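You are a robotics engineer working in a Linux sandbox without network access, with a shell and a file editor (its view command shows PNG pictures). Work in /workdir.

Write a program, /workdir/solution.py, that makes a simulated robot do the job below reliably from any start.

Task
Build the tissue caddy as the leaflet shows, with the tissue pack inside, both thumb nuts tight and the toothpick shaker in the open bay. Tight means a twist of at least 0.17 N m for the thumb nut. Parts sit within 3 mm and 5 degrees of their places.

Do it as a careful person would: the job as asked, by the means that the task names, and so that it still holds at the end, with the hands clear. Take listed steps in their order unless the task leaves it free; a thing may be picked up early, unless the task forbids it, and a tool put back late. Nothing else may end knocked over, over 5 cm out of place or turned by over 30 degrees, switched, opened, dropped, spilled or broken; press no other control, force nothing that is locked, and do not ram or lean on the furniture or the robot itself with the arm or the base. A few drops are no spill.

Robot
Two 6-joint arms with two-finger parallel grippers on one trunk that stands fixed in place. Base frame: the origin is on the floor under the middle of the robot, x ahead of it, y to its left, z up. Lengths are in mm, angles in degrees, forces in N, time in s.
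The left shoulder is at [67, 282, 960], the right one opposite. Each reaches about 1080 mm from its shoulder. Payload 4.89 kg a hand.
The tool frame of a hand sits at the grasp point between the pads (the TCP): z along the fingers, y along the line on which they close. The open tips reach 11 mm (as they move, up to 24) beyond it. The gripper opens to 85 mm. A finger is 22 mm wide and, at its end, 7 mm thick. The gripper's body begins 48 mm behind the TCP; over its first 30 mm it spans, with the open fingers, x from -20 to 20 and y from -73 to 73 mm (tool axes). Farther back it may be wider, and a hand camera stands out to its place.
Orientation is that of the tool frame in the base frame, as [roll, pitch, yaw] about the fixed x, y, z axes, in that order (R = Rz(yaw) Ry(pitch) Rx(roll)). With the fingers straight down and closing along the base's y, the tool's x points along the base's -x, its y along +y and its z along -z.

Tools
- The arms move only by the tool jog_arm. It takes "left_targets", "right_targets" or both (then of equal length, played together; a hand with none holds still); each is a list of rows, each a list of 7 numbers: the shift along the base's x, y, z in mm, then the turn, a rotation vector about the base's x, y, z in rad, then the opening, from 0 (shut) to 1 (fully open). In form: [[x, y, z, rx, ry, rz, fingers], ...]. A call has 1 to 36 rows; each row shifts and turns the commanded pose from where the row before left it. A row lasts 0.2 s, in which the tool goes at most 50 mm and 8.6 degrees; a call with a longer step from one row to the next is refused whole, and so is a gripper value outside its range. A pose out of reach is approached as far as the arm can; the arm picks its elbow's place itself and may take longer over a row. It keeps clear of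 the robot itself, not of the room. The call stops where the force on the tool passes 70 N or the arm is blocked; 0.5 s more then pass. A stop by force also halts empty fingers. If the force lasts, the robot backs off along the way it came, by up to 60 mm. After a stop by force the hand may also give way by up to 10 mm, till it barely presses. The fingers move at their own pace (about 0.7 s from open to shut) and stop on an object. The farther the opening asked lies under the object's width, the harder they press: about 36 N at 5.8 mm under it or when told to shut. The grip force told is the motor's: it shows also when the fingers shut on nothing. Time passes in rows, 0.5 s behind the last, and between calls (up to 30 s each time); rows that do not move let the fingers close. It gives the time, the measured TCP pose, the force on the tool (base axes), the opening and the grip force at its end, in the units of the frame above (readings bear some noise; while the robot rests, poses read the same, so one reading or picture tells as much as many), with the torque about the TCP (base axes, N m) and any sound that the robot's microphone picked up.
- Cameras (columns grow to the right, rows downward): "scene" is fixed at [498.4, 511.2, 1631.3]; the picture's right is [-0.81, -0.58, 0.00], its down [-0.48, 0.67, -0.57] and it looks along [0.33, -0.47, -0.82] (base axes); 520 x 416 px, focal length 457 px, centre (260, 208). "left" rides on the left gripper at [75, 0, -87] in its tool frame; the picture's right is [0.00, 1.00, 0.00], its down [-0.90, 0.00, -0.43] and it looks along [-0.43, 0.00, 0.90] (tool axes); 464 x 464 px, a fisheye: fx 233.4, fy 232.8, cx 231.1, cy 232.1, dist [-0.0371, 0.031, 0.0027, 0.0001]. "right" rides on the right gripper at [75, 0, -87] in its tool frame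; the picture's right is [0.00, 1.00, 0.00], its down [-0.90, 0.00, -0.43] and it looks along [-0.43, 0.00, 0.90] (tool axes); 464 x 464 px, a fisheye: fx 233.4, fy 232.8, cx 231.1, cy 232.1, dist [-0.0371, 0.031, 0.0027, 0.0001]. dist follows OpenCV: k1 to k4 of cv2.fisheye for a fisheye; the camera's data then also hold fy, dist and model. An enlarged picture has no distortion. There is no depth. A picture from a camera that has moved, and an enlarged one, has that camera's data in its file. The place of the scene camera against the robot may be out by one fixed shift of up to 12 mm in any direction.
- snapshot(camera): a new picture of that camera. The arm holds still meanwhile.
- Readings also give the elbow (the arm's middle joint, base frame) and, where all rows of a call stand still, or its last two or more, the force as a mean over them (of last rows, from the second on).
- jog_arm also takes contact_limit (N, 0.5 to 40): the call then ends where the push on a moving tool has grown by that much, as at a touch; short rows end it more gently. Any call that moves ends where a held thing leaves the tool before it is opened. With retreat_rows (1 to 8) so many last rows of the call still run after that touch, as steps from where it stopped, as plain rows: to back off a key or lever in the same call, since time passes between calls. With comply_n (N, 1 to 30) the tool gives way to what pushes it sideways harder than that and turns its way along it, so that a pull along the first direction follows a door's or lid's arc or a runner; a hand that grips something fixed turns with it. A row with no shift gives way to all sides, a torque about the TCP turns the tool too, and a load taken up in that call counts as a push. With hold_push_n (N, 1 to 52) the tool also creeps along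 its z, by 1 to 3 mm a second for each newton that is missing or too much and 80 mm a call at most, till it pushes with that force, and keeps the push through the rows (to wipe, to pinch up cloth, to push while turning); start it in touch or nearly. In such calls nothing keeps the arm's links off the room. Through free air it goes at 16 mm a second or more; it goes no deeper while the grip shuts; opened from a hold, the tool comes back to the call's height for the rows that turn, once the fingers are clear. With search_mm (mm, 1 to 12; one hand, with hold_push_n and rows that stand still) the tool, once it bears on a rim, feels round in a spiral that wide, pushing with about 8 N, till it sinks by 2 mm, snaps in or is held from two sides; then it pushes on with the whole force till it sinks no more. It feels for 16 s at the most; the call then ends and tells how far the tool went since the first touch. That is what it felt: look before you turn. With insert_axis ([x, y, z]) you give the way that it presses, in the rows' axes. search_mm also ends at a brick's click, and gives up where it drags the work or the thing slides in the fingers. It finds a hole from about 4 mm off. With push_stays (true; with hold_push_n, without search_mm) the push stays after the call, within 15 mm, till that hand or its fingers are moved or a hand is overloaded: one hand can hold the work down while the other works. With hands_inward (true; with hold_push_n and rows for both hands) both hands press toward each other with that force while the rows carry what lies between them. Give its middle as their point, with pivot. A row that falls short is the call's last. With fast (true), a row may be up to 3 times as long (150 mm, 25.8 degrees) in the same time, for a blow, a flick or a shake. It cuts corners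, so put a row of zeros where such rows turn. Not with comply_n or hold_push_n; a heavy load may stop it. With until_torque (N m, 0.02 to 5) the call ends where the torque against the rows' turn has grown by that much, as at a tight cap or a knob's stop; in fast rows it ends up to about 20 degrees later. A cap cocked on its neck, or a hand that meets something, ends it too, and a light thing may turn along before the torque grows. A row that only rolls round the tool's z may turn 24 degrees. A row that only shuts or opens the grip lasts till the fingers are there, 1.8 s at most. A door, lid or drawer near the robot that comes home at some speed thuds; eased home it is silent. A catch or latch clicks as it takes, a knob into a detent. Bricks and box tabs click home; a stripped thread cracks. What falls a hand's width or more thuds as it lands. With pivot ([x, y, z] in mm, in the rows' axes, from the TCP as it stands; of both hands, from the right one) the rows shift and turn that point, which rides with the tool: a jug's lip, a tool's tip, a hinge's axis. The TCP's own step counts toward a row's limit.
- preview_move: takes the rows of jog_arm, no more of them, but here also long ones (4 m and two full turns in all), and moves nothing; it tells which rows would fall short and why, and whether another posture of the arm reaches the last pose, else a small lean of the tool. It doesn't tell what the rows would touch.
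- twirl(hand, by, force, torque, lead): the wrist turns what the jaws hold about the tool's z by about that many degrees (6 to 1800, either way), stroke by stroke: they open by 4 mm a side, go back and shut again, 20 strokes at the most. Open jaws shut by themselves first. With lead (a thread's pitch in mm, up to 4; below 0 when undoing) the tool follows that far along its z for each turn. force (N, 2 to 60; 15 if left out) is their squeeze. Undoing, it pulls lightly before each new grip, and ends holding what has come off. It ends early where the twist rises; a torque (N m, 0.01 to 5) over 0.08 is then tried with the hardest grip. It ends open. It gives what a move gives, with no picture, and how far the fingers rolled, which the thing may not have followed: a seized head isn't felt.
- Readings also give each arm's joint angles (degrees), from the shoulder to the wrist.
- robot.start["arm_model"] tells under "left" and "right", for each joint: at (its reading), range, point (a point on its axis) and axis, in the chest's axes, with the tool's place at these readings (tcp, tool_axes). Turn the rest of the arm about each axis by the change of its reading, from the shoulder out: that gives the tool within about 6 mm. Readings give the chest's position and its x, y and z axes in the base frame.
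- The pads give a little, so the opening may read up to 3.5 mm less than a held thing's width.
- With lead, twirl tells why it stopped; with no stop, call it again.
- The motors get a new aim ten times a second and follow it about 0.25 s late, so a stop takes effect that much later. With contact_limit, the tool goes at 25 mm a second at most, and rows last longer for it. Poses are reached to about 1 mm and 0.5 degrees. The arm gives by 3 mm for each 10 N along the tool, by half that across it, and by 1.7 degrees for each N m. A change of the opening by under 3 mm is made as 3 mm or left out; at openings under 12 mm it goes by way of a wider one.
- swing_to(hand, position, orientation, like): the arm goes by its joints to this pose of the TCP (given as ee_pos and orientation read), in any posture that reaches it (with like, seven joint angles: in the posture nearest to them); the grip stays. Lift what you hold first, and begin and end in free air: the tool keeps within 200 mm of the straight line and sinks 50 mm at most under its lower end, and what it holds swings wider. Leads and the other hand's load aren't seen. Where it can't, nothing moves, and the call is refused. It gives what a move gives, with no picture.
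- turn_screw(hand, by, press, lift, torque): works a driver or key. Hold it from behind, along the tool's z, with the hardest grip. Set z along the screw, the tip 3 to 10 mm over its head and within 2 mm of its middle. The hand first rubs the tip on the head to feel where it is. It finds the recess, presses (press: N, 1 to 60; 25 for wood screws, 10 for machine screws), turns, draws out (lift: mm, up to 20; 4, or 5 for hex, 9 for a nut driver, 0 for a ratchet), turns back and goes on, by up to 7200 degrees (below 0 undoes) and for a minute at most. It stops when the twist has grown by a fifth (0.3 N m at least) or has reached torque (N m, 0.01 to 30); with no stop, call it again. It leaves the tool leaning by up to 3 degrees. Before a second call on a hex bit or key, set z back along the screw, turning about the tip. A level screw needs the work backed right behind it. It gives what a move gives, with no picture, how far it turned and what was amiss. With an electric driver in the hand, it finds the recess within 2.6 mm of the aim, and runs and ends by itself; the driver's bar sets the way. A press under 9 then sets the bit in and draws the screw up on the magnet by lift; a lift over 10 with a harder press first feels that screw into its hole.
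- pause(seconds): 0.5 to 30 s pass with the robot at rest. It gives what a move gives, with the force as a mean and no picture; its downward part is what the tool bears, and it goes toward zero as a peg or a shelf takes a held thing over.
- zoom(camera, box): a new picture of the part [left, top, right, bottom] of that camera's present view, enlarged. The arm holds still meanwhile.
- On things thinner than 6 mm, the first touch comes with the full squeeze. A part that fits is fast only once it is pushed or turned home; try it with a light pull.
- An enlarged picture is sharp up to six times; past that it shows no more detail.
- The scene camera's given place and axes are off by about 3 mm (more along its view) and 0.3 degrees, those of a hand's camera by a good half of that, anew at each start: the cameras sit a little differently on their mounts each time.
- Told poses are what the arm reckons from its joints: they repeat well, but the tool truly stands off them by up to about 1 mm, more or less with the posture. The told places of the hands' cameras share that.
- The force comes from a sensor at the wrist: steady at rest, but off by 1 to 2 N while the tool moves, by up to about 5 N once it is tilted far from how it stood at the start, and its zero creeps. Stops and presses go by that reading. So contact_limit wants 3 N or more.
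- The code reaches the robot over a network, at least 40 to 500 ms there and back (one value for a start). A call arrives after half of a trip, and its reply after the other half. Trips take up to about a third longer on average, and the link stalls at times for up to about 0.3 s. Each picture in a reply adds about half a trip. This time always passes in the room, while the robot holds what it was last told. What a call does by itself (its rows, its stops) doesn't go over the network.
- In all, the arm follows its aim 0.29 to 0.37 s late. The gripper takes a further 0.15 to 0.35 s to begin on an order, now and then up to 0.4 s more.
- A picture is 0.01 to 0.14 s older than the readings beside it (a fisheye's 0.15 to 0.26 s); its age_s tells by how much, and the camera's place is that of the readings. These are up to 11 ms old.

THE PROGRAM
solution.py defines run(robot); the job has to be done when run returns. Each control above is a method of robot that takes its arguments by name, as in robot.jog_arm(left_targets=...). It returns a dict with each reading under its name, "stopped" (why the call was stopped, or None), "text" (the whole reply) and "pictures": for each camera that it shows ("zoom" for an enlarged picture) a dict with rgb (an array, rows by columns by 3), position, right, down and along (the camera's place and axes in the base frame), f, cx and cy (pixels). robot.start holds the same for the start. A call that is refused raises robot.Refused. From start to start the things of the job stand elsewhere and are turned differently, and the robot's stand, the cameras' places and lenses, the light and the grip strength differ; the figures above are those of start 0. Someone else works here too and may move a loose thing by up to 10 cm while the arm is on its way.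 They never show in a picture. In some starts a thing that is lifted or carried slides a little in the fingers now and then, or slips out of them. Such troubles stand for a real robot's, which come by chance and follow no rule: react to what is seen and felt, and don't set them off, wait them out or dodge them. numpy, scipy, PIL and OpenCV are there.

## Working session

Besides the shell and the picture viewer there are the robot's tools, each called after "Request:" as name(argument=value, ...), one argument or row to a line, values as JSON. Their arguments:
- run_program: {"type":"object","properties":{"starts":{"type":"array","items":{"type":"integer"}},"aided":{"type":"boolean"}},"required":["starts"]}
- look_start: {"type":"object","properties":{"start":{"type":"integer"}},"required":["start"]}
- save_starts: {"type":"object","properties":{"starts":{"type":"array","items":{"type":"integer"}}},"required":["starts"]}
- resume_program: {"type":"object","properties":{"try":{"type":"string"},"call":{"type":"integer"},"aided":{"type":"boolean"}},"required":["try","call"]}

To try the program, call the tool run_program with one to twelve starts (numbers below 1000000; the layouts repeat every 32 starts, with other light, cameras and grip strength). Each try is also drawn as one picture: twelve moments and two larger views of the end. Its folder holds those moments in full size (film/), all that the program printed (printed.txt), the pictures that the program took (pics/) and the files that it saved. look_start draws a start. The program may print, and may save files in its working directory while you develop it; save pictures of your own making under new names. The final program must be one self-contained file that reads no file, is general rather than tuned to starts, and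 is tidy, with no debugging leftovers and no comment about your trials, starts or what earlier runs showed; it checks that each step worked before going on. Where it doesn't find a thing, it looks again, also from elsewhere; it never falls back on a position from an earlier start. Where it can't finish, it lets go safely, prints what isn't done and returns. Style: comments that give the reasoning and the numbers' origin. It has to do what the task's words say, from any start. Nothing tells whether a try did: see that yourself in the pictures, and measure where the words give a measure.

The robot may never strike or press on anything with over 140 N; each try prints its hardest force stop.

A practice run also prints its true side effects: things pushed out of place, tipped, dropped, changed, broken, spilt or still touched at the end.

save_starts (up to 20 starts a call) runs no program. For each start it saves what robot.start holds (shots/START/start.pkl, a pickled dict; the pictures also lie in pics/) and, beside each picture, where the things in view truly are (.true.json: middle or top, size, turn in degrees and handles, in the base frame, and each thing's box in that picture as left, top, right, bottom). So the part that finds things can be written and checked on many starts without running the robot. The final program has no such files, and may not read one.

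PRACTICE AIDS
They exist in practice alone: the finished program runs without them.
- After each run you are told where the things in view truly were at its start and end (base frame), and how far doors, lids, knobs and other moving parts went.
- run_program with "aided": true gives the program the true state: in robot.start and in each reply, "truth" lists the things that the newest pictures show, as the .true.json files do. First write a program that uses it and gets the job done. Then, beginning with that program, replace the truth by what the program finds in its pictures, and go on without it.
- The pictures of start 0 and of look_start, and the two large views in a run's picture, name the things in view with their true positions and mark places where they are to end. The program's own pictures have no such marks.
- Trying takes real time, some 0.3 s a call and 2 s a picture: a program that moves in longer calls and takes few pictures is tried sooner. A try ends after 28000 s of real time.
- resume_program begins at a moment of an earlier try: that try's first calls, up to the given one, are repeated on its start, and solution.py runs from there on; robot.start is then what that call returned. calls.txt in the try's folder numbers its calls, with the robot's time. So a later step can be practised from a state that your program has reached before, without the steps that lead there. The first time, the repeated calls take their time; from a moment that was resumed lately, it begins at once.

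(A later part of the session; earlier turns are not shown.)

```bash
cd /workdir && grep DRIFT runs/027_start74/trace.txt | sort -s -k2,2 | cut -c1-120
```

```text
DRIFT 0 [ 0.27  0.15 -0.    0.19 -0.14  0.09] [ 0.2  -0.02 -0.    0.    0.    0.  ]
DRIFT 0 [ 0.08 -0.13 -0.    0.13  0.12 -0.2 ] [0.16 0.27 0.   0.   0.   0.  ]
DRIFT 0 [-0.07 -0.15 -0.   -0.17  0.07 -0.18] [0.02 0.1  0.   0.   0.   0.  ]
DRIFT 0 [ 0.14 -0.17 -0.    0.13 -0.11  0.11] [0.12 0.19 0.   0.   0.   0.  ]
DRIFT 0 [-0.2  -0.18 -0.    0.04 -0.07 -0.16] [-0.24  0.27 -0.    0.    0.    0.  ]
DRIFT 0 [-0.23  0.05  0.    0.07  0.08  0.06] [ 0.07 -0.12  0.    0.    0.    0.  ]
DRIFT 0 [ 0.17 -0.07 -0.    0.22 -0.02  0.23] [ 0.19 -0.05  0.    0.    0.    0.  ]
DRIFT 0 [ 0.27  0.03 -0.    0.08  0.08 -0.06] [ 0.1  -0.02  0.    0.    0.    0.  ]
DRIFT 0 [ 0.3  -0.13 -0.    0.04  0.11 -0.01] [ 0.14  0.28 -0.    0.    0.    0.  ]
DRIFT 0 [ 0.11  0.16  0.    0.08 -0.15 -0.11] [-0.16 -0.27 -0.    0.    0.    0.  ]
DRIFT 0 [ 0.29 -0.03 -0.   -0.18 -0.05  0.05] [ 0.17 -0.32  0.    0.    0.    0.  ]
DRIFT 0 [-0.18 -0.13 -0.    0.06 -0.2   0.08] [0.02 0.1  0.   0.   0.   0.  ]
DRIFT 1 [-0.15  0.13  0.    0.14 -0.06 -0.02] [ 0.05 -0.22 -0.    0.    0.    0.  ]
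DRIFT 1 [-0.05 -0.04 -0.    0.04 -0.03  0.27] [-0.17  0.14 -0.    0.    0.    0.  ]
DRIFT 1 [ 0.39  0.16  0.    0.18 -0.15 -0.1 ] [-0.03 -0.2  -0.    0.    0.    0.  ]
DRIFT 1 [-0.2  -0.01  0.    0.12  0.   -0.2 ] [0.15 0.38 0.   0.   0.   0.  ]
DRIFT 1 [-0.35  0.05 -0.   -0.   -0.27  0.15] [-0.09 -0.39 -0.    0.    0.    0.  ]
DRIFT 1 [ 0.44 -0.1  -0.    0.2   0.03 -0.05] [-0.53  0.49  0.    0.    0.1  -0.  ]
DRIFT 1 [-0.41  0.18  0.    0.   -0.19  0.01] [0.04 0.2  0.   0.   0.   0.  ]
DRIFT 1 [-0.24 -0.09 -0.   -0.07 -0.06 -0.01] [-0.19  0.12 -0.    0.    0.    0.  ]
DRIFT 1 [-0.38  0.05 -0.   -0.04 -0.11 -0.03] [ 0.11  0.09 -0.    0.    0.    0.  ]
DRIFT 1 [ 0.39 -0.13 -0.    0.2  -0.15 -0.1 ] [-0.02 -0.1  -0.    0.    0.    0.1 ]
DRIFT 1 [-0.14 -0.06 -0.   -0.03 -0.11 -0.14] [ 0.08 -0.11 -0.    0.    0.    0.  ]
DRIFT 1 [ 0.35 -0.06 -0.   -0.2   0.11 -0.12] [ 0.03 -0.31 -0.    0.    0.    0.  ]
DRIFT 2 [-0.12 -0.07  0.    0.09  0.1  -0.27] [ 0.06 -0.21  0.    0.    0.    0.  ]
DRIFT 2 [-0.29  0.05 -0.    0.04  0.04 -0.13] [-0.07  0.21 -0.    0.    0.    0.  ]
DRIFT 2 [ 0.32  0.08  0.   -0.11  0.14 -0.13] [ 0.2  -0.02  0.    0.    0.    0.  ]
DRIFT 2 [ 0.38  0.11 -0.    0.09 -0.27  0.14] [ 0.19 -0.12  0.    0.    0.    0.  ]
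DRIFT 2 [-0.08 -0.09  0.    0.05  0.22 -0.16] [-0.44 -0.1   0.    0.    0.    0.  ]
DRIFT 2 [ 0.09 -0.14 -0.   -0.14 -0.23 -0.08] [-0.02 -0.1  -0.    0.   -0.    0.1 ]
DRIFT 2 [ 0.13 -0.11 -0.   -0.11  0.18 -0.15] [ 0.18 -0.14 -0.    0.    0.    0.  ]
DRIFT 2 [ 0.17  0.07 -0.   -0.13 -0.15  0.08] [-0.21 -0.65  0.   -0.    0.1  -0.  ]
DRIFT 2 [ 0.14  0.12 -0.   -0.1   0.12 -0.09] [-0.21 -0.08 -0.    0.    0.    0.  ]
DRIFT 2 [ 0.28 -0.08 -0.    0.    0.18 -0.06] [0.15 0.28 0.   0.   0.   0.  ]
DRIFT 2 [-0.01 -0.   -0.   -0.17 -0.07  0.17] [ 0.04  0.2  -0.    0.    0.    0.  ]
DRIFT 2 [ 0.3  -0.13 -0.   -0.19  0.13  0.04] [0.16 0.48 0.   0.   0.   0.  ]
```

```bash
cd /workdir && wc -l src/*.py && cat mk.sh && cat src/a_geometry.py src/b_parts.py
```

```text
  202 src/a_geometry.py
   76 src/b_parts.py
  309 src/c_vision.py
  206 src/d_arm.py
  355 src/e_bench.py
  359 src/f_handling.py
  287 src/g_build.py
    9 src/z_run.py
 1803 total
#!/bin/sh
# mk.sh [dev|final] [replacement for z_run.py]
cd /workdir
if [ "$1" = final ]; then cat src/[a-z]_*.py > solution.py; else cat src/[a-y]_*.py ${2:-src/z_run.py} dev/trace.py > solution.py; fi
python3 -c "import solution"
"""Builds the tissue caddy that the leaflet shows."""
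import dataclasses
import functools
import itertools
import math
import re

import cv2
import numpy as np
from scipy.ndimage import gaussian_filter, gaussian_filter1d, map_coordinates
from scipy.optimize import least_squares
from scipy.sparse import csr_matrix
from scipy.sparse.csgraph import dijkstra
from scipy.spatial import ConvexHull
from scipy.spatial.transform import Rotation

# --------------------------------------------------------------------------------------------
# Poses are 4 x 4 matrices; lengths are in mm and angles in degrees.
# --------------------------------------------------------------------------------------------

X, Y, Z = np.eye(3)
inv = np.linalg.inv


class Trouble(Exception):
    """A step didn't work; the text says which."""


def unit(v):
    return v / np.maximum(np.linalg.norm(v, axis=-1, keepdims=True), 1e-12)


def dots(a, b):
    return (a * b).sum(-1)


def wrap(angle):
    return (angle + 180) % 360 - 180


def shift(x=0.0, y=0.0, z=0.0):
    pose = np.eye(4)
    pose[:3, 3] = x, y, z
    return pose


def turn(vector):
    """The turn about a vector, by its length."""
    pose = np.eye(4)
    pose[:3, :3] = cv2.Rodrigues(np.radians(np.asarray(vector, float)))[0]
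    return pose


def place(x, y, z, yaw=0.0):
    return shift(x, y, z) @ turn(Z * yaw)


def nudge(step):
    """The pose of six numbers: a shift and a turn vector."""
    return shift(*step[:3]) @ turn(step[3:])


def steps_of(pose):
    """The six numbers of a pose, as nudge takes them."""
    return np.r_[pose[:3, 3], Rotation.from_matrix(pose[:3, :3]).as_rotvec(degrees=True)]


def carry(pose, points):
    return np.asarray(points, float) @ pose[:3, :3].T + pose[:3, 3]


def yaw_of(pose):
    return math.degrees(math.atan2(pose[1, 0], pose[0, 0]))


def heading(yaw):
    return turn(Z * yaw)[:3, 0]


def angle_between(a, b):
    return math.degrees(math.acos(np.clip(unit(a) @ unit(b), -1, 1)))


def tilt_of(pose):
    return angle_between(pose[:3, 2], Z)


def distance(a, b):
    return float(np.linalg.norm(a[:3, 3] - b[:3, 3]))


DOWN = turn(Y * 180)  # fingers straight down, closing along y, the camera on the -x side


def hand_pose(position, yaw=0.0, lean=(0.0, 0.0, 0.0)):
    """Fingers down, turned by yaw and then leaned by a level turn vector."""
    return shift(*position) @ turn(lean) @ turn(Z * yaw) @ DOWN


def yaw_and_lean(pose):
    """Undoes hand_pose."""
    axis = np.cross(-Z, pose[:3, 2])
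    lean = unit(axis) * angle_between(-Z, pose[:3, 2])
    return yaw_of(turn(-lean) @ pose @ DOWN), lean


class Piece:
    """A convex solid: the hull of some corners, swollen by a rounding radius."""

    def __init__(self, corners, colour=None, radius=0.0):
        self.corners, self.colour, self.radius = np.asarray(corners, float), colour, radius
        self.hull = ConvexHull(self.corners)
        self.planes = np.unique(self.hull.equations.round(5), axis=0) - [0, 0, 0, radius]

    def edge_samples(self, pitch):
        """Points on the edges, each with the edge's direction and its two faces' normals."""
        normals, samples = self.hull.equations[:, :3], []
        for face, others in enumerate(self.hull.neighbors):
            for k, other in enumerate(others):
                if other > face and normals[face] @ normals[other] < 0.9999:
                    a, b = self.corners[np.delete(self.hull.simplices[face], k)]
                    count = max(1, round(np.linalg.norm(b - a) / pitch))
                    samples += [(a + (b - a) * (i + 0.5) / count, unit(b - a),
                                 normals[face], normals[other]) for i in range(count)]
        return np.array(samples)

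    def entry(self, origin, rays):
        """At which multiple of each ray the solid begins; inf for rays that miss it."""
        slope = rays @ self.planes[:, :3].T
        slope[np.abs(slope) < 1e-9] = 1e-9
        at = -(self.planes[:, :3] @ origin + self.planes[:, 3]) / slope
        first = np.where(slope < 0, at, -np.inf).max(-1)
        last = np.where(slope > 0, at, np.inf).min(-1)
        return np.where((first < last) & (last > 0), first, np.inf)

    def gap(self, points):
        """A lower bound on the points' distances from the solid; below 0 inside it."""
        return (points @ self.planes[:, :3].T + self.planes[:, 3]).max(-1)


def block(xs, ys, zs, colour=None, radius=0.0):
    spans = [(min(span) + radius, max(span) - radius) for span in (xs, ys, zs)]
    return Piece([(x, y, z) for x in spans[0] for y in spans[1] for z in spans[2]], colour, radius)


def lathe(profile, colour=None, at=(0.0, 0.0), sides=24):
    """A round solid about an upright axis, from (radius, height) pairs."""
    angles = np.arange(sides) * 2 * np.pi / sides
    return Piece([(at[0] + r * math.cos(a), at[1] + r * math.sin(a), z)
                  for r, z in profile for a in angles], colour)


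class Shape:
    """A thing made of convex pieces, with samples on the edges of those that have a colour."""

    def __init__(self, pieces, pitch=4.0):
        self.pieces = pieces
        self.corners = np.concatenate([piece.corners for piece in pieces])
        self.swell = np.concatenate([[piece.radius] * len(piece.corners) for piece in pieces])
        self.skin = np.concatenate([self.corners] + [piece.edge_samples(9)[:, 0] for piece in pieces])
        self.middle = (self.corners.min(0) + self.corners.max(0)) / 2
        self.size = np.linalg.norm(np.ptp(self.corners, axis=0))
        sampled = {k: piece.edge_samples(pitch) for k, piece in enumerate(pieces) if piece.colour}
        self.colour = pieces[min(sampled)].colour if sampled else None
        if sampled:
            self.edges = np.concatenate(list(sampled.values()))
            self.owners = np.concatenate([[k] * len(edges) for k, edges in sampled.items()])
            self.radii = np.array([pieces[k].radius for k in self.owners])

    def span(self, direction):
        """Where the shape begins and ends along one of its own directions."""
        along = self.corners @ direction
        return np.array([(along - self.swell).min(), (along + self.swell).max()])

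    def entries(self, pose, origin, rays):
        origin, rays = carry(inv(pose), origin), rays @ pose[:3, :3]
        return np.array([piece.entry(origin, rays) for piece in self.pieces])

    def gap(self, pose, points):
        points = carry(inv(pose), points)
        return np.min([piece.gap(points) for piece in self.pieces], axis=0)


def obscured(eye, points, others, colour=None):
    """Which points lie behind one of the others, given as (shape, pose), or before one of this colour."""
    hit = np.zeros(points.shape[:-1], bool)
    for shape, pose in others:
        hit |= shape.entries(pose, eye, points - eye).min(0) < (np.inf if colour and shape.colour == colour else 1)
    return hit


def clearance(shape, pose, others, enough=30.0):
    """The least gap between a shape and the others, given as (shape, pose); enough at the most."""
    points, least = carry(pose, shape.skin), enough
    low, high = points.min(0) - enough, points.max(0) + enough
    for other, at in others:
        theirs = carry(at, other.skin)
        if (theirs.max(0) > low).all() and (theirs.min(0) < high).all():
            least = min(least, other.gap(at, points).min(), shape.gap(pose, theirs).min())
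    return least


# --------------------------------------------------------------------------------------------
# The kit and the gripper, as measured in close pictures and by touch. Each shape has its origin
# in the middle of its underside and x along its length.
# --------------------------------------------------------------------------------------------

TABLE = 740.0
FLOOR, RIM, STUD_TIP = 16.0, 78.0, 95.0  # the frame's base, posts and studs end at these heights
POST_XS, POST_Y = (-105.0, 45.0, 105.0), 40.0
STUDS = ((-105.0, -40.0), (45.0, 40.0))
PANEL_HEIGHT, PANEL_LENGTHS = 61.5, {"cross": 71.0, "long": 141.0, "short": 51.0}
PANEL_SEATS = {"cross": [place(x, 0, FLOOR, 90) for x in POST_XS],
               "long": [place(-30, y, FLOOR) for y in (-POST_Y, POST_Y)],
               "short": [place(75, y, FLOOR) for y in (-POST_Y, POST_Y)]}
PACK_SEAT, LID_SEAT, SHAKER_SEAT = shift(-30, 0, FLOOR), shift(-30, 0, RIM), shift(75, 0, FLOOR)
RACK_FLOOR, RACK_PITCH = 8.0, 32.0
LID_THICKNESS, LID_REST = 8.0, 12.0
PACK_HEIGHT, NUT_HEIGHT, SHAKER_HEIGHT = 50.0, 15.0, 86.0

FRAME = Shape(
    [block((-119, 119), (-54, 54), (2, FLOOR), "walnut", 1.5)]  # it stands on low feet
    + [block((x - 8, x + 8), (y - 8, y + 8), (FLOOR - 1, RIM), "walnut", 0.6)
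       for x in POST_XS for y in (-POST_Y, POST_Y)]
    + [lathe([(3, RIM), (3, STUD_TIP - 2), (2.2, STUD_TIP)], None, at, 8) for at in STUDS])
PANELS = {kind: Shape([block((-length / 2, length / 2), (-2.5, 2.5), (0, PANEL_HEIGHT), "pine", 0.6)], 2.5)
          for kind, length in PANEL_LENGTHS.items()}
RACK_SLOTS = [shift(0, RACK_PITCH * k, RACK_FLOOR) for k in range(-3, 4)]
RACK = Shape([block((-45, 45), (-112, 112), (0, RACK_FLOOR), "black"),
              block((-20, 20), (-112, 112), (0, 26), "black")])
# Whichever panel stands in a slot, it hides at least as much of the rack as a short one does.
FULL_RACK = Shape(RACK.pieces + [Piece(carry(slot, PANELS["short"].corners)) for slot in RACK_SLOTS])
LID = Shape([block((-83, 83), (14, 50), (0, LID_THICKNESS), "walnut"),
             block((-83, 83), (-50, -14), (0, LID_THICKNESS), "walnut"),
             block((-83, -46), (-50, 50), (0, LID_THICKNESS), "walnut"),
             block((46, 83), (-50, 50), (0, LID_THICKNESS), "walnut")])
CLOSED_FRAME = Shape(FRAME.pieces + [Piece(carry(LID_SEAT, piece.corners), "walnut") for piece in LID.pieces])
PACK = Shape([block((-61, 61), (-28, 28), (0, PACK_HEIGHT), "blue", 4.0)])
# A nut is a disc on a boss. Its side mirrors its surroundings; only the top is sure to be plain brass.
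DISC_PROFILE, BOSS_PROFILE = [(10.4, 3.9), (11.3, 4.8), (11.3, 13)], [(5.8, 0), (6.5, 0.7), (6.5, 4.5)]
TOP_PROFILE = [(11.5, 13), (11.5, 14), (10.3, NUT_HEIGHT)]
NUT = Shape([lathe(TOP_PROFILE, "brass", sides=40), lathe(DISC_PROFILE, sides=16), lathe(BOSS_PROFILE, sides=12)])
NUT_BODY = Shape([lathe(DISC_PROFILE[:2] + TOP_PROFILE[1:], "dull brass"), lathe(BOSS_PROFILE, "dull brass", sides=16)])
# Between the pads the top's chamfer mirrors them, and the flat face is all that shows.
NUT_FACE = Shape([lathe([(10.3, 14.5), (10.3, NUT_HEIGHT)], "brass", sides=40), lathe([(9, 5), (9, 14)], sides=12)])
CAP_PROFILE = [(20, 68), (20, 83), (17, SHAKER_HEIGHT)]
SHAKER = Shape([lathe([(16, 0), (19, 3), (19, 68)], "green"), lathe(CAP_PROFILE)], 3.0)
SHAKER_CAP = Shape([lathe(CAP_PROFILE, "white")], 3.0)  # all that shows of it in the dark bay
LID_STAND = Shape([block((side * 42, side * 65), (-29, 29), (0, LID_REST)) for side in (-1, 1)])
STUD = Shape([lathe([(3, 0), (3, 7), (2.2, 9)], "brass", sides=16)], 1.5)  # the part above the lid
# An A3 sheet that leans back by 26 degrees, from the middle of its foot, with the room behind it.
LEAFLET = Shape([Piece([(x, y, z) for y in (-215, 215) for x, z in ((-8, 0), (122, 270), (200, 0))])])

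CAMERA_ON_HAND = shift(75, 0, -87) @ turn(Y * -25.5) @ turn(Z * 90)  # right, down, along


def tip_reach(width):
    """How far the fingertips lie beyond the TCP: 11 mm open and 24 mm shut, on an arc between."""
    return 24.2 - 13.2 * (max(width - 8, 0) / 77) ** 2


def gripper(width, camera=True):
    """The hand in its tool frame, a little oversize."""
    return gripper_shape(round(width), camera)


@functools.cache
def gripper_shape(width, camera):
    tip, half = tip_reach(width), width / 2
    pieces = [block((-51, 51), (-51, 51), (-300, -75)), block((-22, 22), (-40, 40), (-75, -48))]
    for side in (-1, 1):  # a pad, and the links behind it
        pieces.append(block((-11, 11), (side * half, side * (half + 7.5)), (tip - 38, tip)))
        pieces.append(Piece([(sx * x, side * y, z) for sx in (-1, 1) for x, y, z in (
            (9, half + 7, tip - 16), (9, half + 13, tip - 20), (14, half + 20, tip - 42),
            (20, half + 3, tip - 44), (14, half + 33, tip - 58), (14, 70, -78), (20, 5, -78))]))
    return Shape(pieces + [block((38, 100), (-24, 24), (-135, -78))] * camera)
```

```bash
cd /workdir && cat src/c_vision.py
```

```text
# --------------------------------------------------------------------------------------------
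# Seeing: colours, and outlines of known shapes
# --------------------------------------------------------------------------------------------

# Each colour's first and last hue (the angle of log red/green against log green/blue, with the
# table as white) and its least strength. The limits lie midway between the measured colours.
HUES = {"walnut": (15, 53, 0.10), "pine": (53, 70, 0.17), "brass": (68, 105, 0.45),
        "dull brass": (62, 110, 0.2), "green": (112, 168, 0.12), "blue": (195, 250, 0.06)}


def ramp(value, start, end):
    return np.clip((value - start) / (end - start), 0, 1)


def log_colour(rgb):
    return np.log(rgb.astype(np.float32) + 4)


class Picture:
    """An undistorted picture with its camera's pose and the solids that may hide things in it."""

    def __init__(self, data, white, mount=np.eye(4), blockers=()):
        self.rgb, self.f = data["rgb"], data["f"]
        self.centre = np.array([data["cx"], data["cy"]]) - 0.5  # told from the pixels' corner
        self.size = np.array(self.rgb.shape[1::-1])
        self.told = shift(*data["position"])
        axes = np.column_stack([data["right"], data["down"], data["along"]])
        self.told[:3, :3] = Rotation.from_matrix(axes).as_matrix()
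        self.pose = self.told @ mount
        self.blockers = list(blockers)
        # Dividing by the table's colour takes out the camera's cast and the light's strength.
        self.logs = log_colour(cv2.GaussianBlur(self.rgb.astype(np.float32), (0, 0), 0.7)) - white
        self.masks = {}

    @property
    def eye(self):
        return self.pose[:3, 3]

    def pixels(self, points):
        local = (points - self.eye) @ self.pose[:3, :3]
        return self.centre + self.f * local[..., :2] / np.maximum(local[..., 2:], 1.0)

    def rays(self, pixels):
        flat = (np.asarray(pixels, float) - self.centre) / self.f
        return np.concatenate([flat, np.ones_like(flat[..., :1])], -1) @ self.pose[:3, :3].T

    def on_level(self, pixels, height):
        rays = self.rays(pixels)
        return self.eye + rays * (height - self.eye[2]) / rays[..., 2:]

    def holds(self, pixels, margin=1):
        return ((pixels >= margin) & (pixels <= self.size - 1 - margin)).all(-1)

    def mask(self, colour):
        """How well each pixel fits a part's colour, from 0 to 1."""
        if colour not in self.masks:
            red, green, blue = np.moveaxis(self.logs, -1, 0)
            strength = np.hypot(red - green, green - blue)
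            if colour == "black":
                fit = ramp(green, -0.8, -1.2) * ramp(strength, 0.36, 0.24)
            elif colour == "white":
                fit = ramp(green, -1.0, -0.7) * ramp(strength, 0.16, 0.10)
            else:
                first, last, weakest = HUES[colour]
                hue = np.degrees(np.arctan2(green - blue, red - green)) % 360
                if colour == "blue":  # shadows are faintly blue too, but they aren't bright
                    weakest = weakest + 0.12 * ramp(green, -0.05, -0.3)
                fit = ramp(hue, first - 3, first + 3) * ramp(hue, last + 3, last - 3)
                fit *= ramp(strength, 0.7 * weakest, 1.3 * weakest) * ramp(green, -2.6, -2.2)
            self.masks[colour] = fit.astype(np.float32)
        return self.masks[colour]

    def read(self, image, pixels):
        return map_coordinates(image, [pixels[..., 1], pixels[..., 0]], order=1, mode="nearest")

    def hidden(self, points, others=(), colour=None):
        return obscured(self.eye, points, self.blockers + list(others), colour)

    def outline(self, shape, pose, others, width):
        """The shape's outline where it is in clear view for width pixels on both sides.

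        Gives the points (in the shape's frame), their pixels and their outward normals."""
        eye = carry(inv(pose), self.eye)
        points, along, face_a, face_b = np.moveaxis(shape.edges, 1, 0)
        rays = points - eye
        keep = (dots(rays, face_a) < 0) != (dots(rays, face_b) < 0)
        out = unit(np.cross(rays[keep], along[keep]))
        out *= np.sign(dots(out, (face_a + face_b)[keep]))[:, None]
        points = points[keep] + out * shape.radii[keep, None]
        pixel = np.linalg.norm(points - eye, axis=1, keepdims=True) / self.f
        world, world_out = carry(pose, points), out @ pose[:3, :3].T * pixel
        pixels = self.pixels(world)
        tangent = unit(self.pixels(carry(pose, points + along[keep] * 0.1)) - pixels)
        normals = tangent[:, ::-1] * [1, -1]
        normals *= np.sign(dots(normals, self.pixels(world + world_out) - pixels))[:, None]
        good = self.holds(pixels, width + 2) & ((world - self.eye) @ self.pose[:3, 2] > 20)
        for step in (-width, 1, width):
            beside = world + world_out * step
            good &= ~self.hidden(beside, others, shape.colour)
            if step > 0:
                entries = shape.entries(pose, self.eye, beside - self.eye)
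                entries[shape.owners[keep], np.arange(len(beside))] = np.inf  # no piece hides itself
                good &= np.isinf(entries).all(0)
        return points[good], pixels[good], normals[good]

    def match_edges(self, shape, pose, others, width):
        """Finds the true edge within width pixels of each outline point.

        Gives the points that have one, the edge's pixels and normals, and the number tried."""
        points, pixels, normals = self.outline(shape, pose, others, min(width, 5))
        if not len(points):
            return points, pixels, normals, 0
        offsets = np.arange(-width - 3, width + 3.1, 0.5)
        lines = pixels[:, None] + offsets[:, None] * normals[:, None]
        sideways = normals[:, None, ::-1] * [1, -1]
        # The colour mask tells which edge is the part's own: its colour inside, none outside.
        fit = sum(self.read(self.mask(shape.colour), lines + k * sideways) for k in (-1, 0, 1)) / 3
        drop = np.zeros_like(fit)
        drop[:, 6:-6] = (fit[:, :-12] + fit[:, 2:-10] - fit[:, 10:-2] - fit[:, 12:]) / 2
        # The plain picture's steepest step there tells where it is to a fraction of a pixel.
        slope = np.linalg.norm([
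            gaussian_filter1d(sum(self.read(plane, lines + k * sideways) for k in (-1, 0, 1)), 1.6, order=1)
            for plane in np.moveaxis(self.rgb.astype(np.float32), -1, 0)], axis=0)
        peaks = (slope >= np.roll(slope, 1, 1)) & (slope >= np.roll(slope, -1, 1)) & (drop > 0.45)
        merit = peaks * drop * np.sqrt(slope) * (1 - 0.5 * np.abs(offsets) / width)
        rows, best = np.arange(len(points)), merit.argmax(1).clip(1, len(offsets) - 2)
        before, top, after = (slope[rows, best + k] for k in (-1, 0, 1))
        found = offsets[best] + 0.25 * (before - after) / np.minimum(before - 2 * top + after, -1e-6)
        good = merit[rows, best] > 0
        return points[good], (pixels + found[:, None] * normals)[good], normals[good], len(points)


# How loose each of a pose's six numbers is: at rest on the table, on a known level, and fallen.
ON_TABLE, ON_LEVEL, ANY_WAY = (30, 30, 0.7, 0.1, 0.1, 30), (10, 10, 0.05, 0.02, 0.02, 5), (30, 30, 10, 15, 15, 30)


class Fit:
    """A shape to be fitted: a guess of its pose and how loose that is, along and about some axes.

    Once fitted it has a pose, and the count and share of its outline points on true edges."""

    def __init__(self, shape, guess, loose=ON_TABLE, axes=None):
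        self.shape, self.pose, self.loose = shape, guess, np.asarray(loose, float)
        self.axes = shift(*guess[:3, 3]) if axes is None else axes
        self.local = inv(self.axes) @ guess
        self.count, self.share = 0, 0.0

    def posed(self, step):
        return self.axes @ nudge(step) @ self.local


def fit_outlines(fits, pictures, others=(), widths=(14, 7, 3, 2), shaky=(), shake=(1,) * 6):
    """Moves shapes till their outlines lie on the pictures' edges, searching ever more narrowly.

    The pictures in shaky share an error in their camera's pose, as loose as shake. It is fitted
    along with the shapes and returned."""
    loose = np.concatenate([fit.loose for fit in fits] + [shake])
    steps, cameras = np.zeros(len(loose)), {picture: picture.pose for picture in shaky}
    for width in widths:
        matches = [[picture.match_edges(fit.shape, fit.pose, list(others) + [
            (other.shape, other.pose) for other in fits if other is not fit], width)
            for picture in pictures] for fit in fits]

        def misses(steps):
            correction, found = nudge(steps[-6:]), []
            for picture in shaky:
                picture.pose = cameras[picture] @ correction
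            for fit, step, matched in zip(fits, steps.reshape(-1, 6), matches):
                fit.pose = fit.posed(step)
                found.append(np.concatenate([dots(picture.pixels(carry(fit.pose, points)) - pixels, normals)
                                             for picture, (points, pixels, normals, _) in zip(pictures, matched)]))
            return found

        def weighed(steps):
            # Far misses are other things' edges and count little. Neighbouring points share
            # their errors, so the guess is weighed as if a point were good to one pixel only.
            scale, miss = 0.2 + width / 6, np.concatenate(misses(steps))
            return np.r_[np.sign(miss) * scale * np.sqrt(np.log1p((miss / scale) ** 2)), steps / loose]

        steps = least_squares(weighed, steps, x_scale=np.minimum(loose, 1), max_nfev=20).x
        for fit, miss, matched in zip(fits, misses(steps), matches):
            fit.count = int((np.abs(miss) < 1.3).sum())
            fit.share = fit.count / max(sum(match[3] for match in matched), 1)
    return nudge(steps[-6:])


def best_fit(shape, guesses, loose, pictures, others, widths, axes=None):
    """Fits a shape from each of several guesses, and gives the fit that explains the most edges."""
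    fits = [Fit(shape, guess, loose, axes) for guess in guesses]
    for fit in fits:
        fit_outlines([fit], pictures, others, widths)
    return max(fits, key=lambda fit: fit.count * fit.share)


def table_grid(xs, ys, level, cell):
    return np.stack(np.meshgrid(np.arange(*xs, cell), np.arange(*ys, cell), [level], indexing="ij"), -1)[:, :, 0]


def candidates(shape, rest, yaws, picture, others, area):
    """Where a picture shows something of a shape's colour and silhouette: (score, pose) pairs.

    rest is the shape's pose when it rests at x = y = 0; area gives the spans of x and y to search."""
    corners = carry(rest, np.concatenate([piece.corners for piece in shape.pieces if piece.colour]))
    size, level = np.linalg.norm(np.ptp(corners, axis=0)), corners[:, 2].min() + 0.3 * np.ptp(corners[:, 2])
    cell = max(2.0, size / 55)
    grid = table_grid(*area, level, cell)
    pixels = picture.pixels(grid)
    flat = (picture.read(picture.mask(shape.colour), pixels) * picture.holds(pixels)).astype(np.float32)
    spots = flat > 0.1
    flat[spots] *= ~picture.hidden(grid[spots], others)
    _, _, boxes, middles = cv2.connectedComponentsWithStats((flat > 0.5).astype(np.uint8))
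    half, found = int(size / cell), []
    padded = cv2.copyMakeBorder(flat, *[half] * 4, cv2.BORDER_CONSTANT)
    for (left, top, width, height, cells), middle in zip(boxes[1:], middles[1:]):
        if cells * cell ** 2 < 0.015 * size ** 2:
            continue
        # Perspective leans a silhouette, so it is drawn for the place of this very patch.
        here = grid[round(middle[1]), round(middle[0]), :2]
        window = padded[top:top + height + 2 * half, left:left + width + 2 * half]
        scored = []
        for yaw in yaws:
            kernel = np.zeros((2 * half + 1,) * 2, np.uint8)
            for piece in sorted(shape.pieces, key=lambda piece: not piece.colour):
                seen = picture.on_level(picture.pixels(carry(place(*here, 0, yaw) @ rest, piece.corners)), level)
                polygon = cv2.convexHull(np.int32(((seen[:, :2] - here)[:, ::-1] / cell + half) * 8))
                cv2.fillConvexPoly(kernel, polygon, 1 if piece.colour else 2, shift=3)
            inside, around = kernel == 1, (cv2.dilate(kernel, np.ones((7, 7))) > 0) & (kernel == 0)
            weights = (inside / max(inside.sum(), 1) - around / around.sum()).astype(np.float32)
            _, score, _, (column, row) = cv2.minMaxLoc(cv2.matchTemplate(window, weights, cv2.TM_CCORR))
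            scored.append((score, place(*grid[top + row, left + column, :2], 0, yaw) @ rest))
        # The best of each half turn goes on: a frame looks much the same from either end.
        for part in (scored[:30], scored[30:]):
            found += sorted(part, key=lambda pair: -pair[0])[:1]
    return found


def locate(shape, rests, pictures, others, area):
    """Every place where the pictures show the shape, as Fits, the most convincing first."""
    fits = []
    for rest, yaws in rests:
        guesses = [guess for picture in pictures for guess in candidates(shape, rest, yaws, picture, others, area)]
        for score, guess in sorted(guesses, key=lambda pair: -pair[0])[:6]:
            if score > 0.25:
                fit = Fit(shape, guess)
                fit_outlines([fit], pictures, others, (8, 4, 2))
                fit.score = score
                if fit.share > 0.4 and fit.count >= 10:
                    fits.append(fit)
    return sorted(fits, key=lambda fit: -fit.share - fit.score)


def right_way_round(shape, pose, pictures):
    """Checks what an outline leaves open: a nut's top is plain, and the shaker's cap is bright."""
    def brightness(points):
        return np.array([picture.read(picture.logs[..., 1], picture.pixels(points)) for picture in pictures])

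    if shape is NUT_BODY and abs(pose[2, 2]) > 0.9:
        face = carry(pose, shape.middle) + table_grid((-6, 7), (-6, 7), NUT_HEIGHT / 2, 1).reshape(-1, 3)
        # The top's brightness varies by 0.1 at the most, that of the boss with its hole by 0.22 or more.
        return (brightness(face).std(axis=1).mean() < 0.16) == (pose[2, 2] > 0)
    if shape is SHAKER and abs(pose[2, 2]) < 0.5:
        at_cap, past_foot = brightness(carry(pose, [Z * 77, Z * -9]) + Z * 17).mean(axis=0)
        return at_cap > past_foot
    return True


def table_white(data):
    """The table's colour in a picture from above: most of the work area is bare."""
    picture = Picture(data, 0.0)
    pixels = picture.pixels(table_grid((680, 960), (-450, 450), TABLE, 8))
    pixels = pixels[picture.holds(pixels)].astype(int)
    return np.median(picture.logs[pixels[:, 1], pixels[:, 0]], axis=0)


def table_edge(pictures):
    """The x at which the dark floor gives way to the bright table."""
    grid = table_grid((520, 720), (-400, 400), TABLE, 2)
    rises = []
    for picture in pictures:
        pixels = picture.pixels(grid)
        rise = gaussian_filter1d(picture.read(picture.logs[..., 1], pixels), 1.5, axis=0, order=1)
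        rises.append(np.clip(rise, 0, 0.05) * picture.holds(pixels))
    return float(grid[sum(rises).sum(1).argmax(), 0, 0])


def find_leaflet(pictures, others):
    """The leaflet's pose, or None: it shows as a wide patch that is warmer than the table."""
    cell, half = 4.0, 62
    grid = table_grid((920, 1240), (-640, 640), TABLE, cell)
    votes = np.zeros(grid.shape[:2], np.float32)
    for picture in pictures:
        pixels = picture.pixels(grid)
        warmth = picture.read(gaussian_filter(picture.logs[..., 0] - picture.logs[..., 2], 1), pixels)
        # The paper is 0.11 warmer; in shadow the table is colder and in full light a little warmer.
        votes += (2 * ramp(warmth, 0.04, 0.09) - 1) * (picture.holds(pixels) & ~picture.hidden(grid, others))
    votes = cv2.copyMakeBorder(votes.clip(-1, 1), half, half, 0, 0, cv2.BORDER_CONSTANT)
    around = table_grid((-half, half + 1), (-half, half + 1), 0, 1) * cell
    best, pose = 0.9, None
    for yaw in np.arange(-24, 24.1, 1.5):
        back, along, _ = np.moveaxis(carry(place(0, 0, 0, -yaw), around), -1, 0)
        sheet = (back > 0) & (back < 50) & (np.abs(along) < 210)
        bare = (back > -24) & (back < 50) & (np.abs(along) < 235) & ~sheet
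        scores = cv2.matchTemplate(votes, np.float32(sheet / sheet.sum() - bare / bare.sum()), cv2.TM_CCORR)
        _, score, _, (column, row) = cv2.minMaxLoc(scores)
        if score > best:
            best, pose = score, place(*grid[row, column + half], yaw)
    return pose
```

```bash
cd /workdir && cat src/d_arm.py
```

```text
# --------------------------------------------------------------------------------------------
# An arm with its gripper and camera
# --------------------------------------------------------------------------------------------

class Arm:
    ROW_SHIFT, ROW_TURN, ROWS = 48.0, 8.4, 36  # just inside what jog_arm takes
    WRIST_RANGE = 168.0  # the last joint ends at 175 degrees

    def __init__(self, link, name):
        self.link, self.name = link, name
        self.side = 1 if name == "left" else -1
        self.opening, self.grasp = self.width, None
        self.mount, self.white = np.eye(4), None
        # The arm's lengths, from its model: the shoulder, elbow and first wrist axes are parallel.
        model = link.state["arm_model"][name]
        points, across = np.array(model["point"]), np.array(model["axis"][1])
        flat = points - np.outer(points @ across, across)
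        self.base = points[0] + link.state["chest position"]
        self.offset = (points[6] - points[0]) @ across
        self.span = np.linalg.norm(flat[3] - flat[1]) + np.linalg.norm(flat[4] - flat[3])
        self.wrist = np.linalg.norm(np.cross(flat[6] - flat[4], model["axis"][6]))
        self.hand = (np.array(model["tcp"]) - points[5]) @ np.array(model["tool_axes"])[:, 2]

    @property
    def pose(self):
        pose = shift(*self.link.state[self.name + "_ee_pos"])
        angles = self.link.state[self.name + "_orientation"]
        pose[:3, :3] = Rotation.from_euler("xyz", angles, degrees=True).as_matrix()
        return pose

    @property
    def width(self):
        return self.link.state[self.name + "_gripper_width"]

    @property
    def force(self):
        return np.array(self.link.state[self.name + "_contact_force"])

    @property
    def torque(self):
        return np.array(self.link.state[self.name + "_torque"])

    def wrist_place(self, pose):
        """For a tool pose: the first wrist joint from the base, the wrist's link and the arm's bearing."""
        centre = pose[:3, 3] - self.hand * pose[:3, 2] - self.base
        radius = max(math.hypot(*centre[:2]), abs(self.offset) + 1)
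        bearing = math.degrees(math.atan2(centre[1], centre[0]) - math.asin(self.offset / radius))
        across = heading(bearing + 90)
        link = unit(np.cross(pose[:3, 2], across))
        return centre - self.wrist * link - self.offset * across, link, bearing

    def posture(self, pose):
        """For a tool pose: the reach to spare, the last joint's angle and the arm's bearing."""
        joint, link, bearing = self.wrist_place(pose)
        roll = math.degrees(math.atan2(link @ pose[:3, 1], -link @ pose[:3, 0]))
        return self.span - np.linalg.norm(joint), roll, bearing

    def reaches(self, pose, spare=8.0):
        reach, roll, _ = self.posture(pose)
        # The wrist's housing is 55 mm in radius, and has to pass over things 95 mm high.
        clear = self.base[2] + self.wrist_place(pose)[0][2] > TABLE + 150
        return reach >= spare and abs(roll) <= self.WRIST_RANGE and clear

    def upright_reach(self, height):
        """How far from its base's axis the hand gets with the fingers straight down."""
        return 900 + self.posture(hand_pose((self.base[0] + 900, self.base[1], height)))[0]

    def outward(self, point):
        return unit((np.asarray(point) - self.base) * [1, 1, 0])

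    def drawn_in(self, pose, spare=8.0):
        """The pose, drawn toward the shoulder as far as it takes to be in reach."""
        for _ in range(8):
            lack = spare - self.posture(pose)[0]
            if lack < 0.2:
                break
            pose = shift(*(-lack * self.outward(pose[:3, 3]))) @ pose
        return pose

    def between(self, start, end, speed, turn_speed, eased=True):
        """Poses for the rows of a straight move that turns the way the wrist allows."""
        ends = []
        for pose in (start, end):
            yaw, lean = yaw_and_lean(pose)
            _, roll, bearing = self.posture(pose)
            ends.append(np.r_[pose[:3, 3], bearing - roll + wrap(yaw - bearing + roll), lean])
        change = ends[1] - ends[0]
        count = max(1, math.ceil(np.linalg.norm(change[:3]) / speed),
                    math.ceil((abs(change[3]) + np.linalg.norm(change[4:])) / turn_speed))
        shares = np.arange(1, count + 1) / count
        if eased and count > 2:  # half-length first and last rows keep a held thing from being jerked
            shares = np.r_[(np.arange(count) + 0.5) / count, 1]
        rows = [ends[0] + change * share for share in shares]
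        return [self.drawn_in(hand_pose(row[:3], row[3], row[4:]), 2.0) for row in rows]

    def move(self, *goals, speed=42.0, rest=0, **options):
        """Goes through the goals in straight lines, at speed mm a row; gives why it stopped."""
        poses = [self.pose]
        for k, goal in enumerate(goals):
            poses += poses[-1:] * (k > 0)  # the arm lags, and would cut the corner without a halt
            poses += self.between(poses[-1], goal, speed, self.ROW_TURN * 0.95)
        return self.follow(poses, rest, **options)

    def glide(self, goals, speed=10.0):
        """Goes slowly through goals that lie along one smooth way."""
        poses = [self.pose]
        for goal in goals:
            poses += self.between(poses[-1], goal, speed, speed / 3, eased=False)
        return self.follow(poses, 1)

    def follow(self, poses, rest, **options):
        rows = []
        for before, after in zip(poses, poses[1:]):
            step = np.r_[after[:3, 3] - before[:3, 3], steps_of(after @ inv(before))[3:]]
            parts = math.ceil(max(np.linalg.norm(step[:3]) / self.ROW_SHIFT,
                                  np.linalg.norm(step[3:]) / self.ROW_TURN, 1))
            rows += [np.r_[step[:3], np.radians(step[3:])] / parts] * parts
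        return self.jog(rows + [np.zeros(6)] * rest, **options)

    def jog(self, rows, **options):
        rows = [[*map(float, row), min(1.0, max(0.0, self.opening / 85))] for row in rows]
        for first in range(0, len(rows), self.ROWS):
            reply = self.link.call("jog_arm", **{self.name + "_targets": rows[first:first + self.ROWS]}, **options)
            if reply["stopped"]:
                return reply["stopped"]
        return None

    def settle(self, goal, limits, tip):
        """Brings a point of the tool to where the goal has it, closer than a plain move does.

        The arm takes no step under 1 mm or 0.5 degrees along any of the tool's axes, so a small
        error can't be corrected directly. A short trip out and back leaves a new small error on
        that axis alone, and such trips are made till all six are within their limits."""
        trips = np.zeros(6)
        for _ in range(16):
            error = steps_of(shift(*-tip) @ inv(goal) @ self.pose @ shift(*tip))
            wrong = np.abs(error) > limits
            if not wrong.any():
                return
            trips += wrong
            out = wrong * np.array([4.0, 4.0, -4.0, 2.5, 2.5, 2.5])
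            back = -out - wrong * error / np.maximum(trips, 1) ** 0.7  # averages the scatter out
            axes = self.pose[:3, :3]
            rows = [np.r_[axes @ step[:3], axes @ np.radians(step[3:])] for step in (out, 0 * out, back)]
            self.expect(self.jog(rows + [np.zeros(6)]))

    def expect(self, stopped):
        if stopped:
            raise Trouble(f"the {self.name} arm was stopped: {stopped}")

    def holds(self):
        # The pads give, so the opening may read up to 3.5 mm under the thing's width.
        return max(self.grasp.width - 4.5, 1.5) < self.width < self.grasp.width + 2.5

    def solid(self):
        return gripper(self.width), self.pose

    def set_opening(self, opening):
        self.opening = opening
        self.jog([np.zeros(6)] * 2)
        return self.width

    def photograph(self, points, others=(), margin=8):
        """An enlarged picture from the hand's camera that takes in the points."""
        local = carry(inv(self.pose @ CAMERA_ON_HAND), points)
        lens = self.link.state["lenses"][self.name]
        angles = np.arctan2(np.linalg.norm(local[:, :2], axis=1), local[:, 2])
        pixels = unit(local[:, :2]) * angles[:, None] * lens["f"] + [lens["cx"], lens["cy"]]
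        # Beyond 0.8 rad from the axis an undistorted picture is stretched too much to be of use.
        low, high = (np.clip(edge, 45, 419) for edge in (pixels.min(0) - margin, pixels.max(0) + margin))
        half = max(55.0, *(high - low) / 2)  # finer pixels would only show the shapes' own errors
        middle = np.clip((low + high) / 2, 45 + half, 419 - half)
        box = [int(round(value)) for value in (*(middle - half), *(middle + half))]
        data = self.link.call("zoom", camera=self.name, box=box)["pictures"]["zoom"]
        hand = (gripper(self.width, camera=False), self.pose)
        if self.white is None:
            self.white = table_white(data)
        return Picture(data, self.white, self.mount, [hand, *others])


def view_pose(target, azimuth, elevation, span):
    """The tool pose that puts the camera span mm from a target, on the given side and steepness.

    The target lies 15 degrees off the tool's z, where the fingers don't hide it."""
    eye = target + span * (math.cos(math.radians(elevation)) * heading(azimuth)
                           + math.sin(math.radians(elevation)) * Z)
    pose = hand_pose((0, 0, 0), azimuth + 180, heading(azimuth + 90) * (75 - elevation))
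    return shift(*(eye - carry(pose, CAMERA_ON_HAND[:3, 3]))) @ pose


class Link:
    """The robot, with its latest readings."""

    def __init__(self, robot):
        self.robot, self.state = robot, dict(robot.start)
        self.state["lenses"] = robot.start["pictures"]

    def call(self, name, **arguments):
        try:
            reply = getattr(self.robot, name)(**arguments)
        except self.robot.Refused as refusal:
            raise Trouble(f"{name} was refused: {refusal}") from refusal
        self.state.update(reply)
        return reply
```

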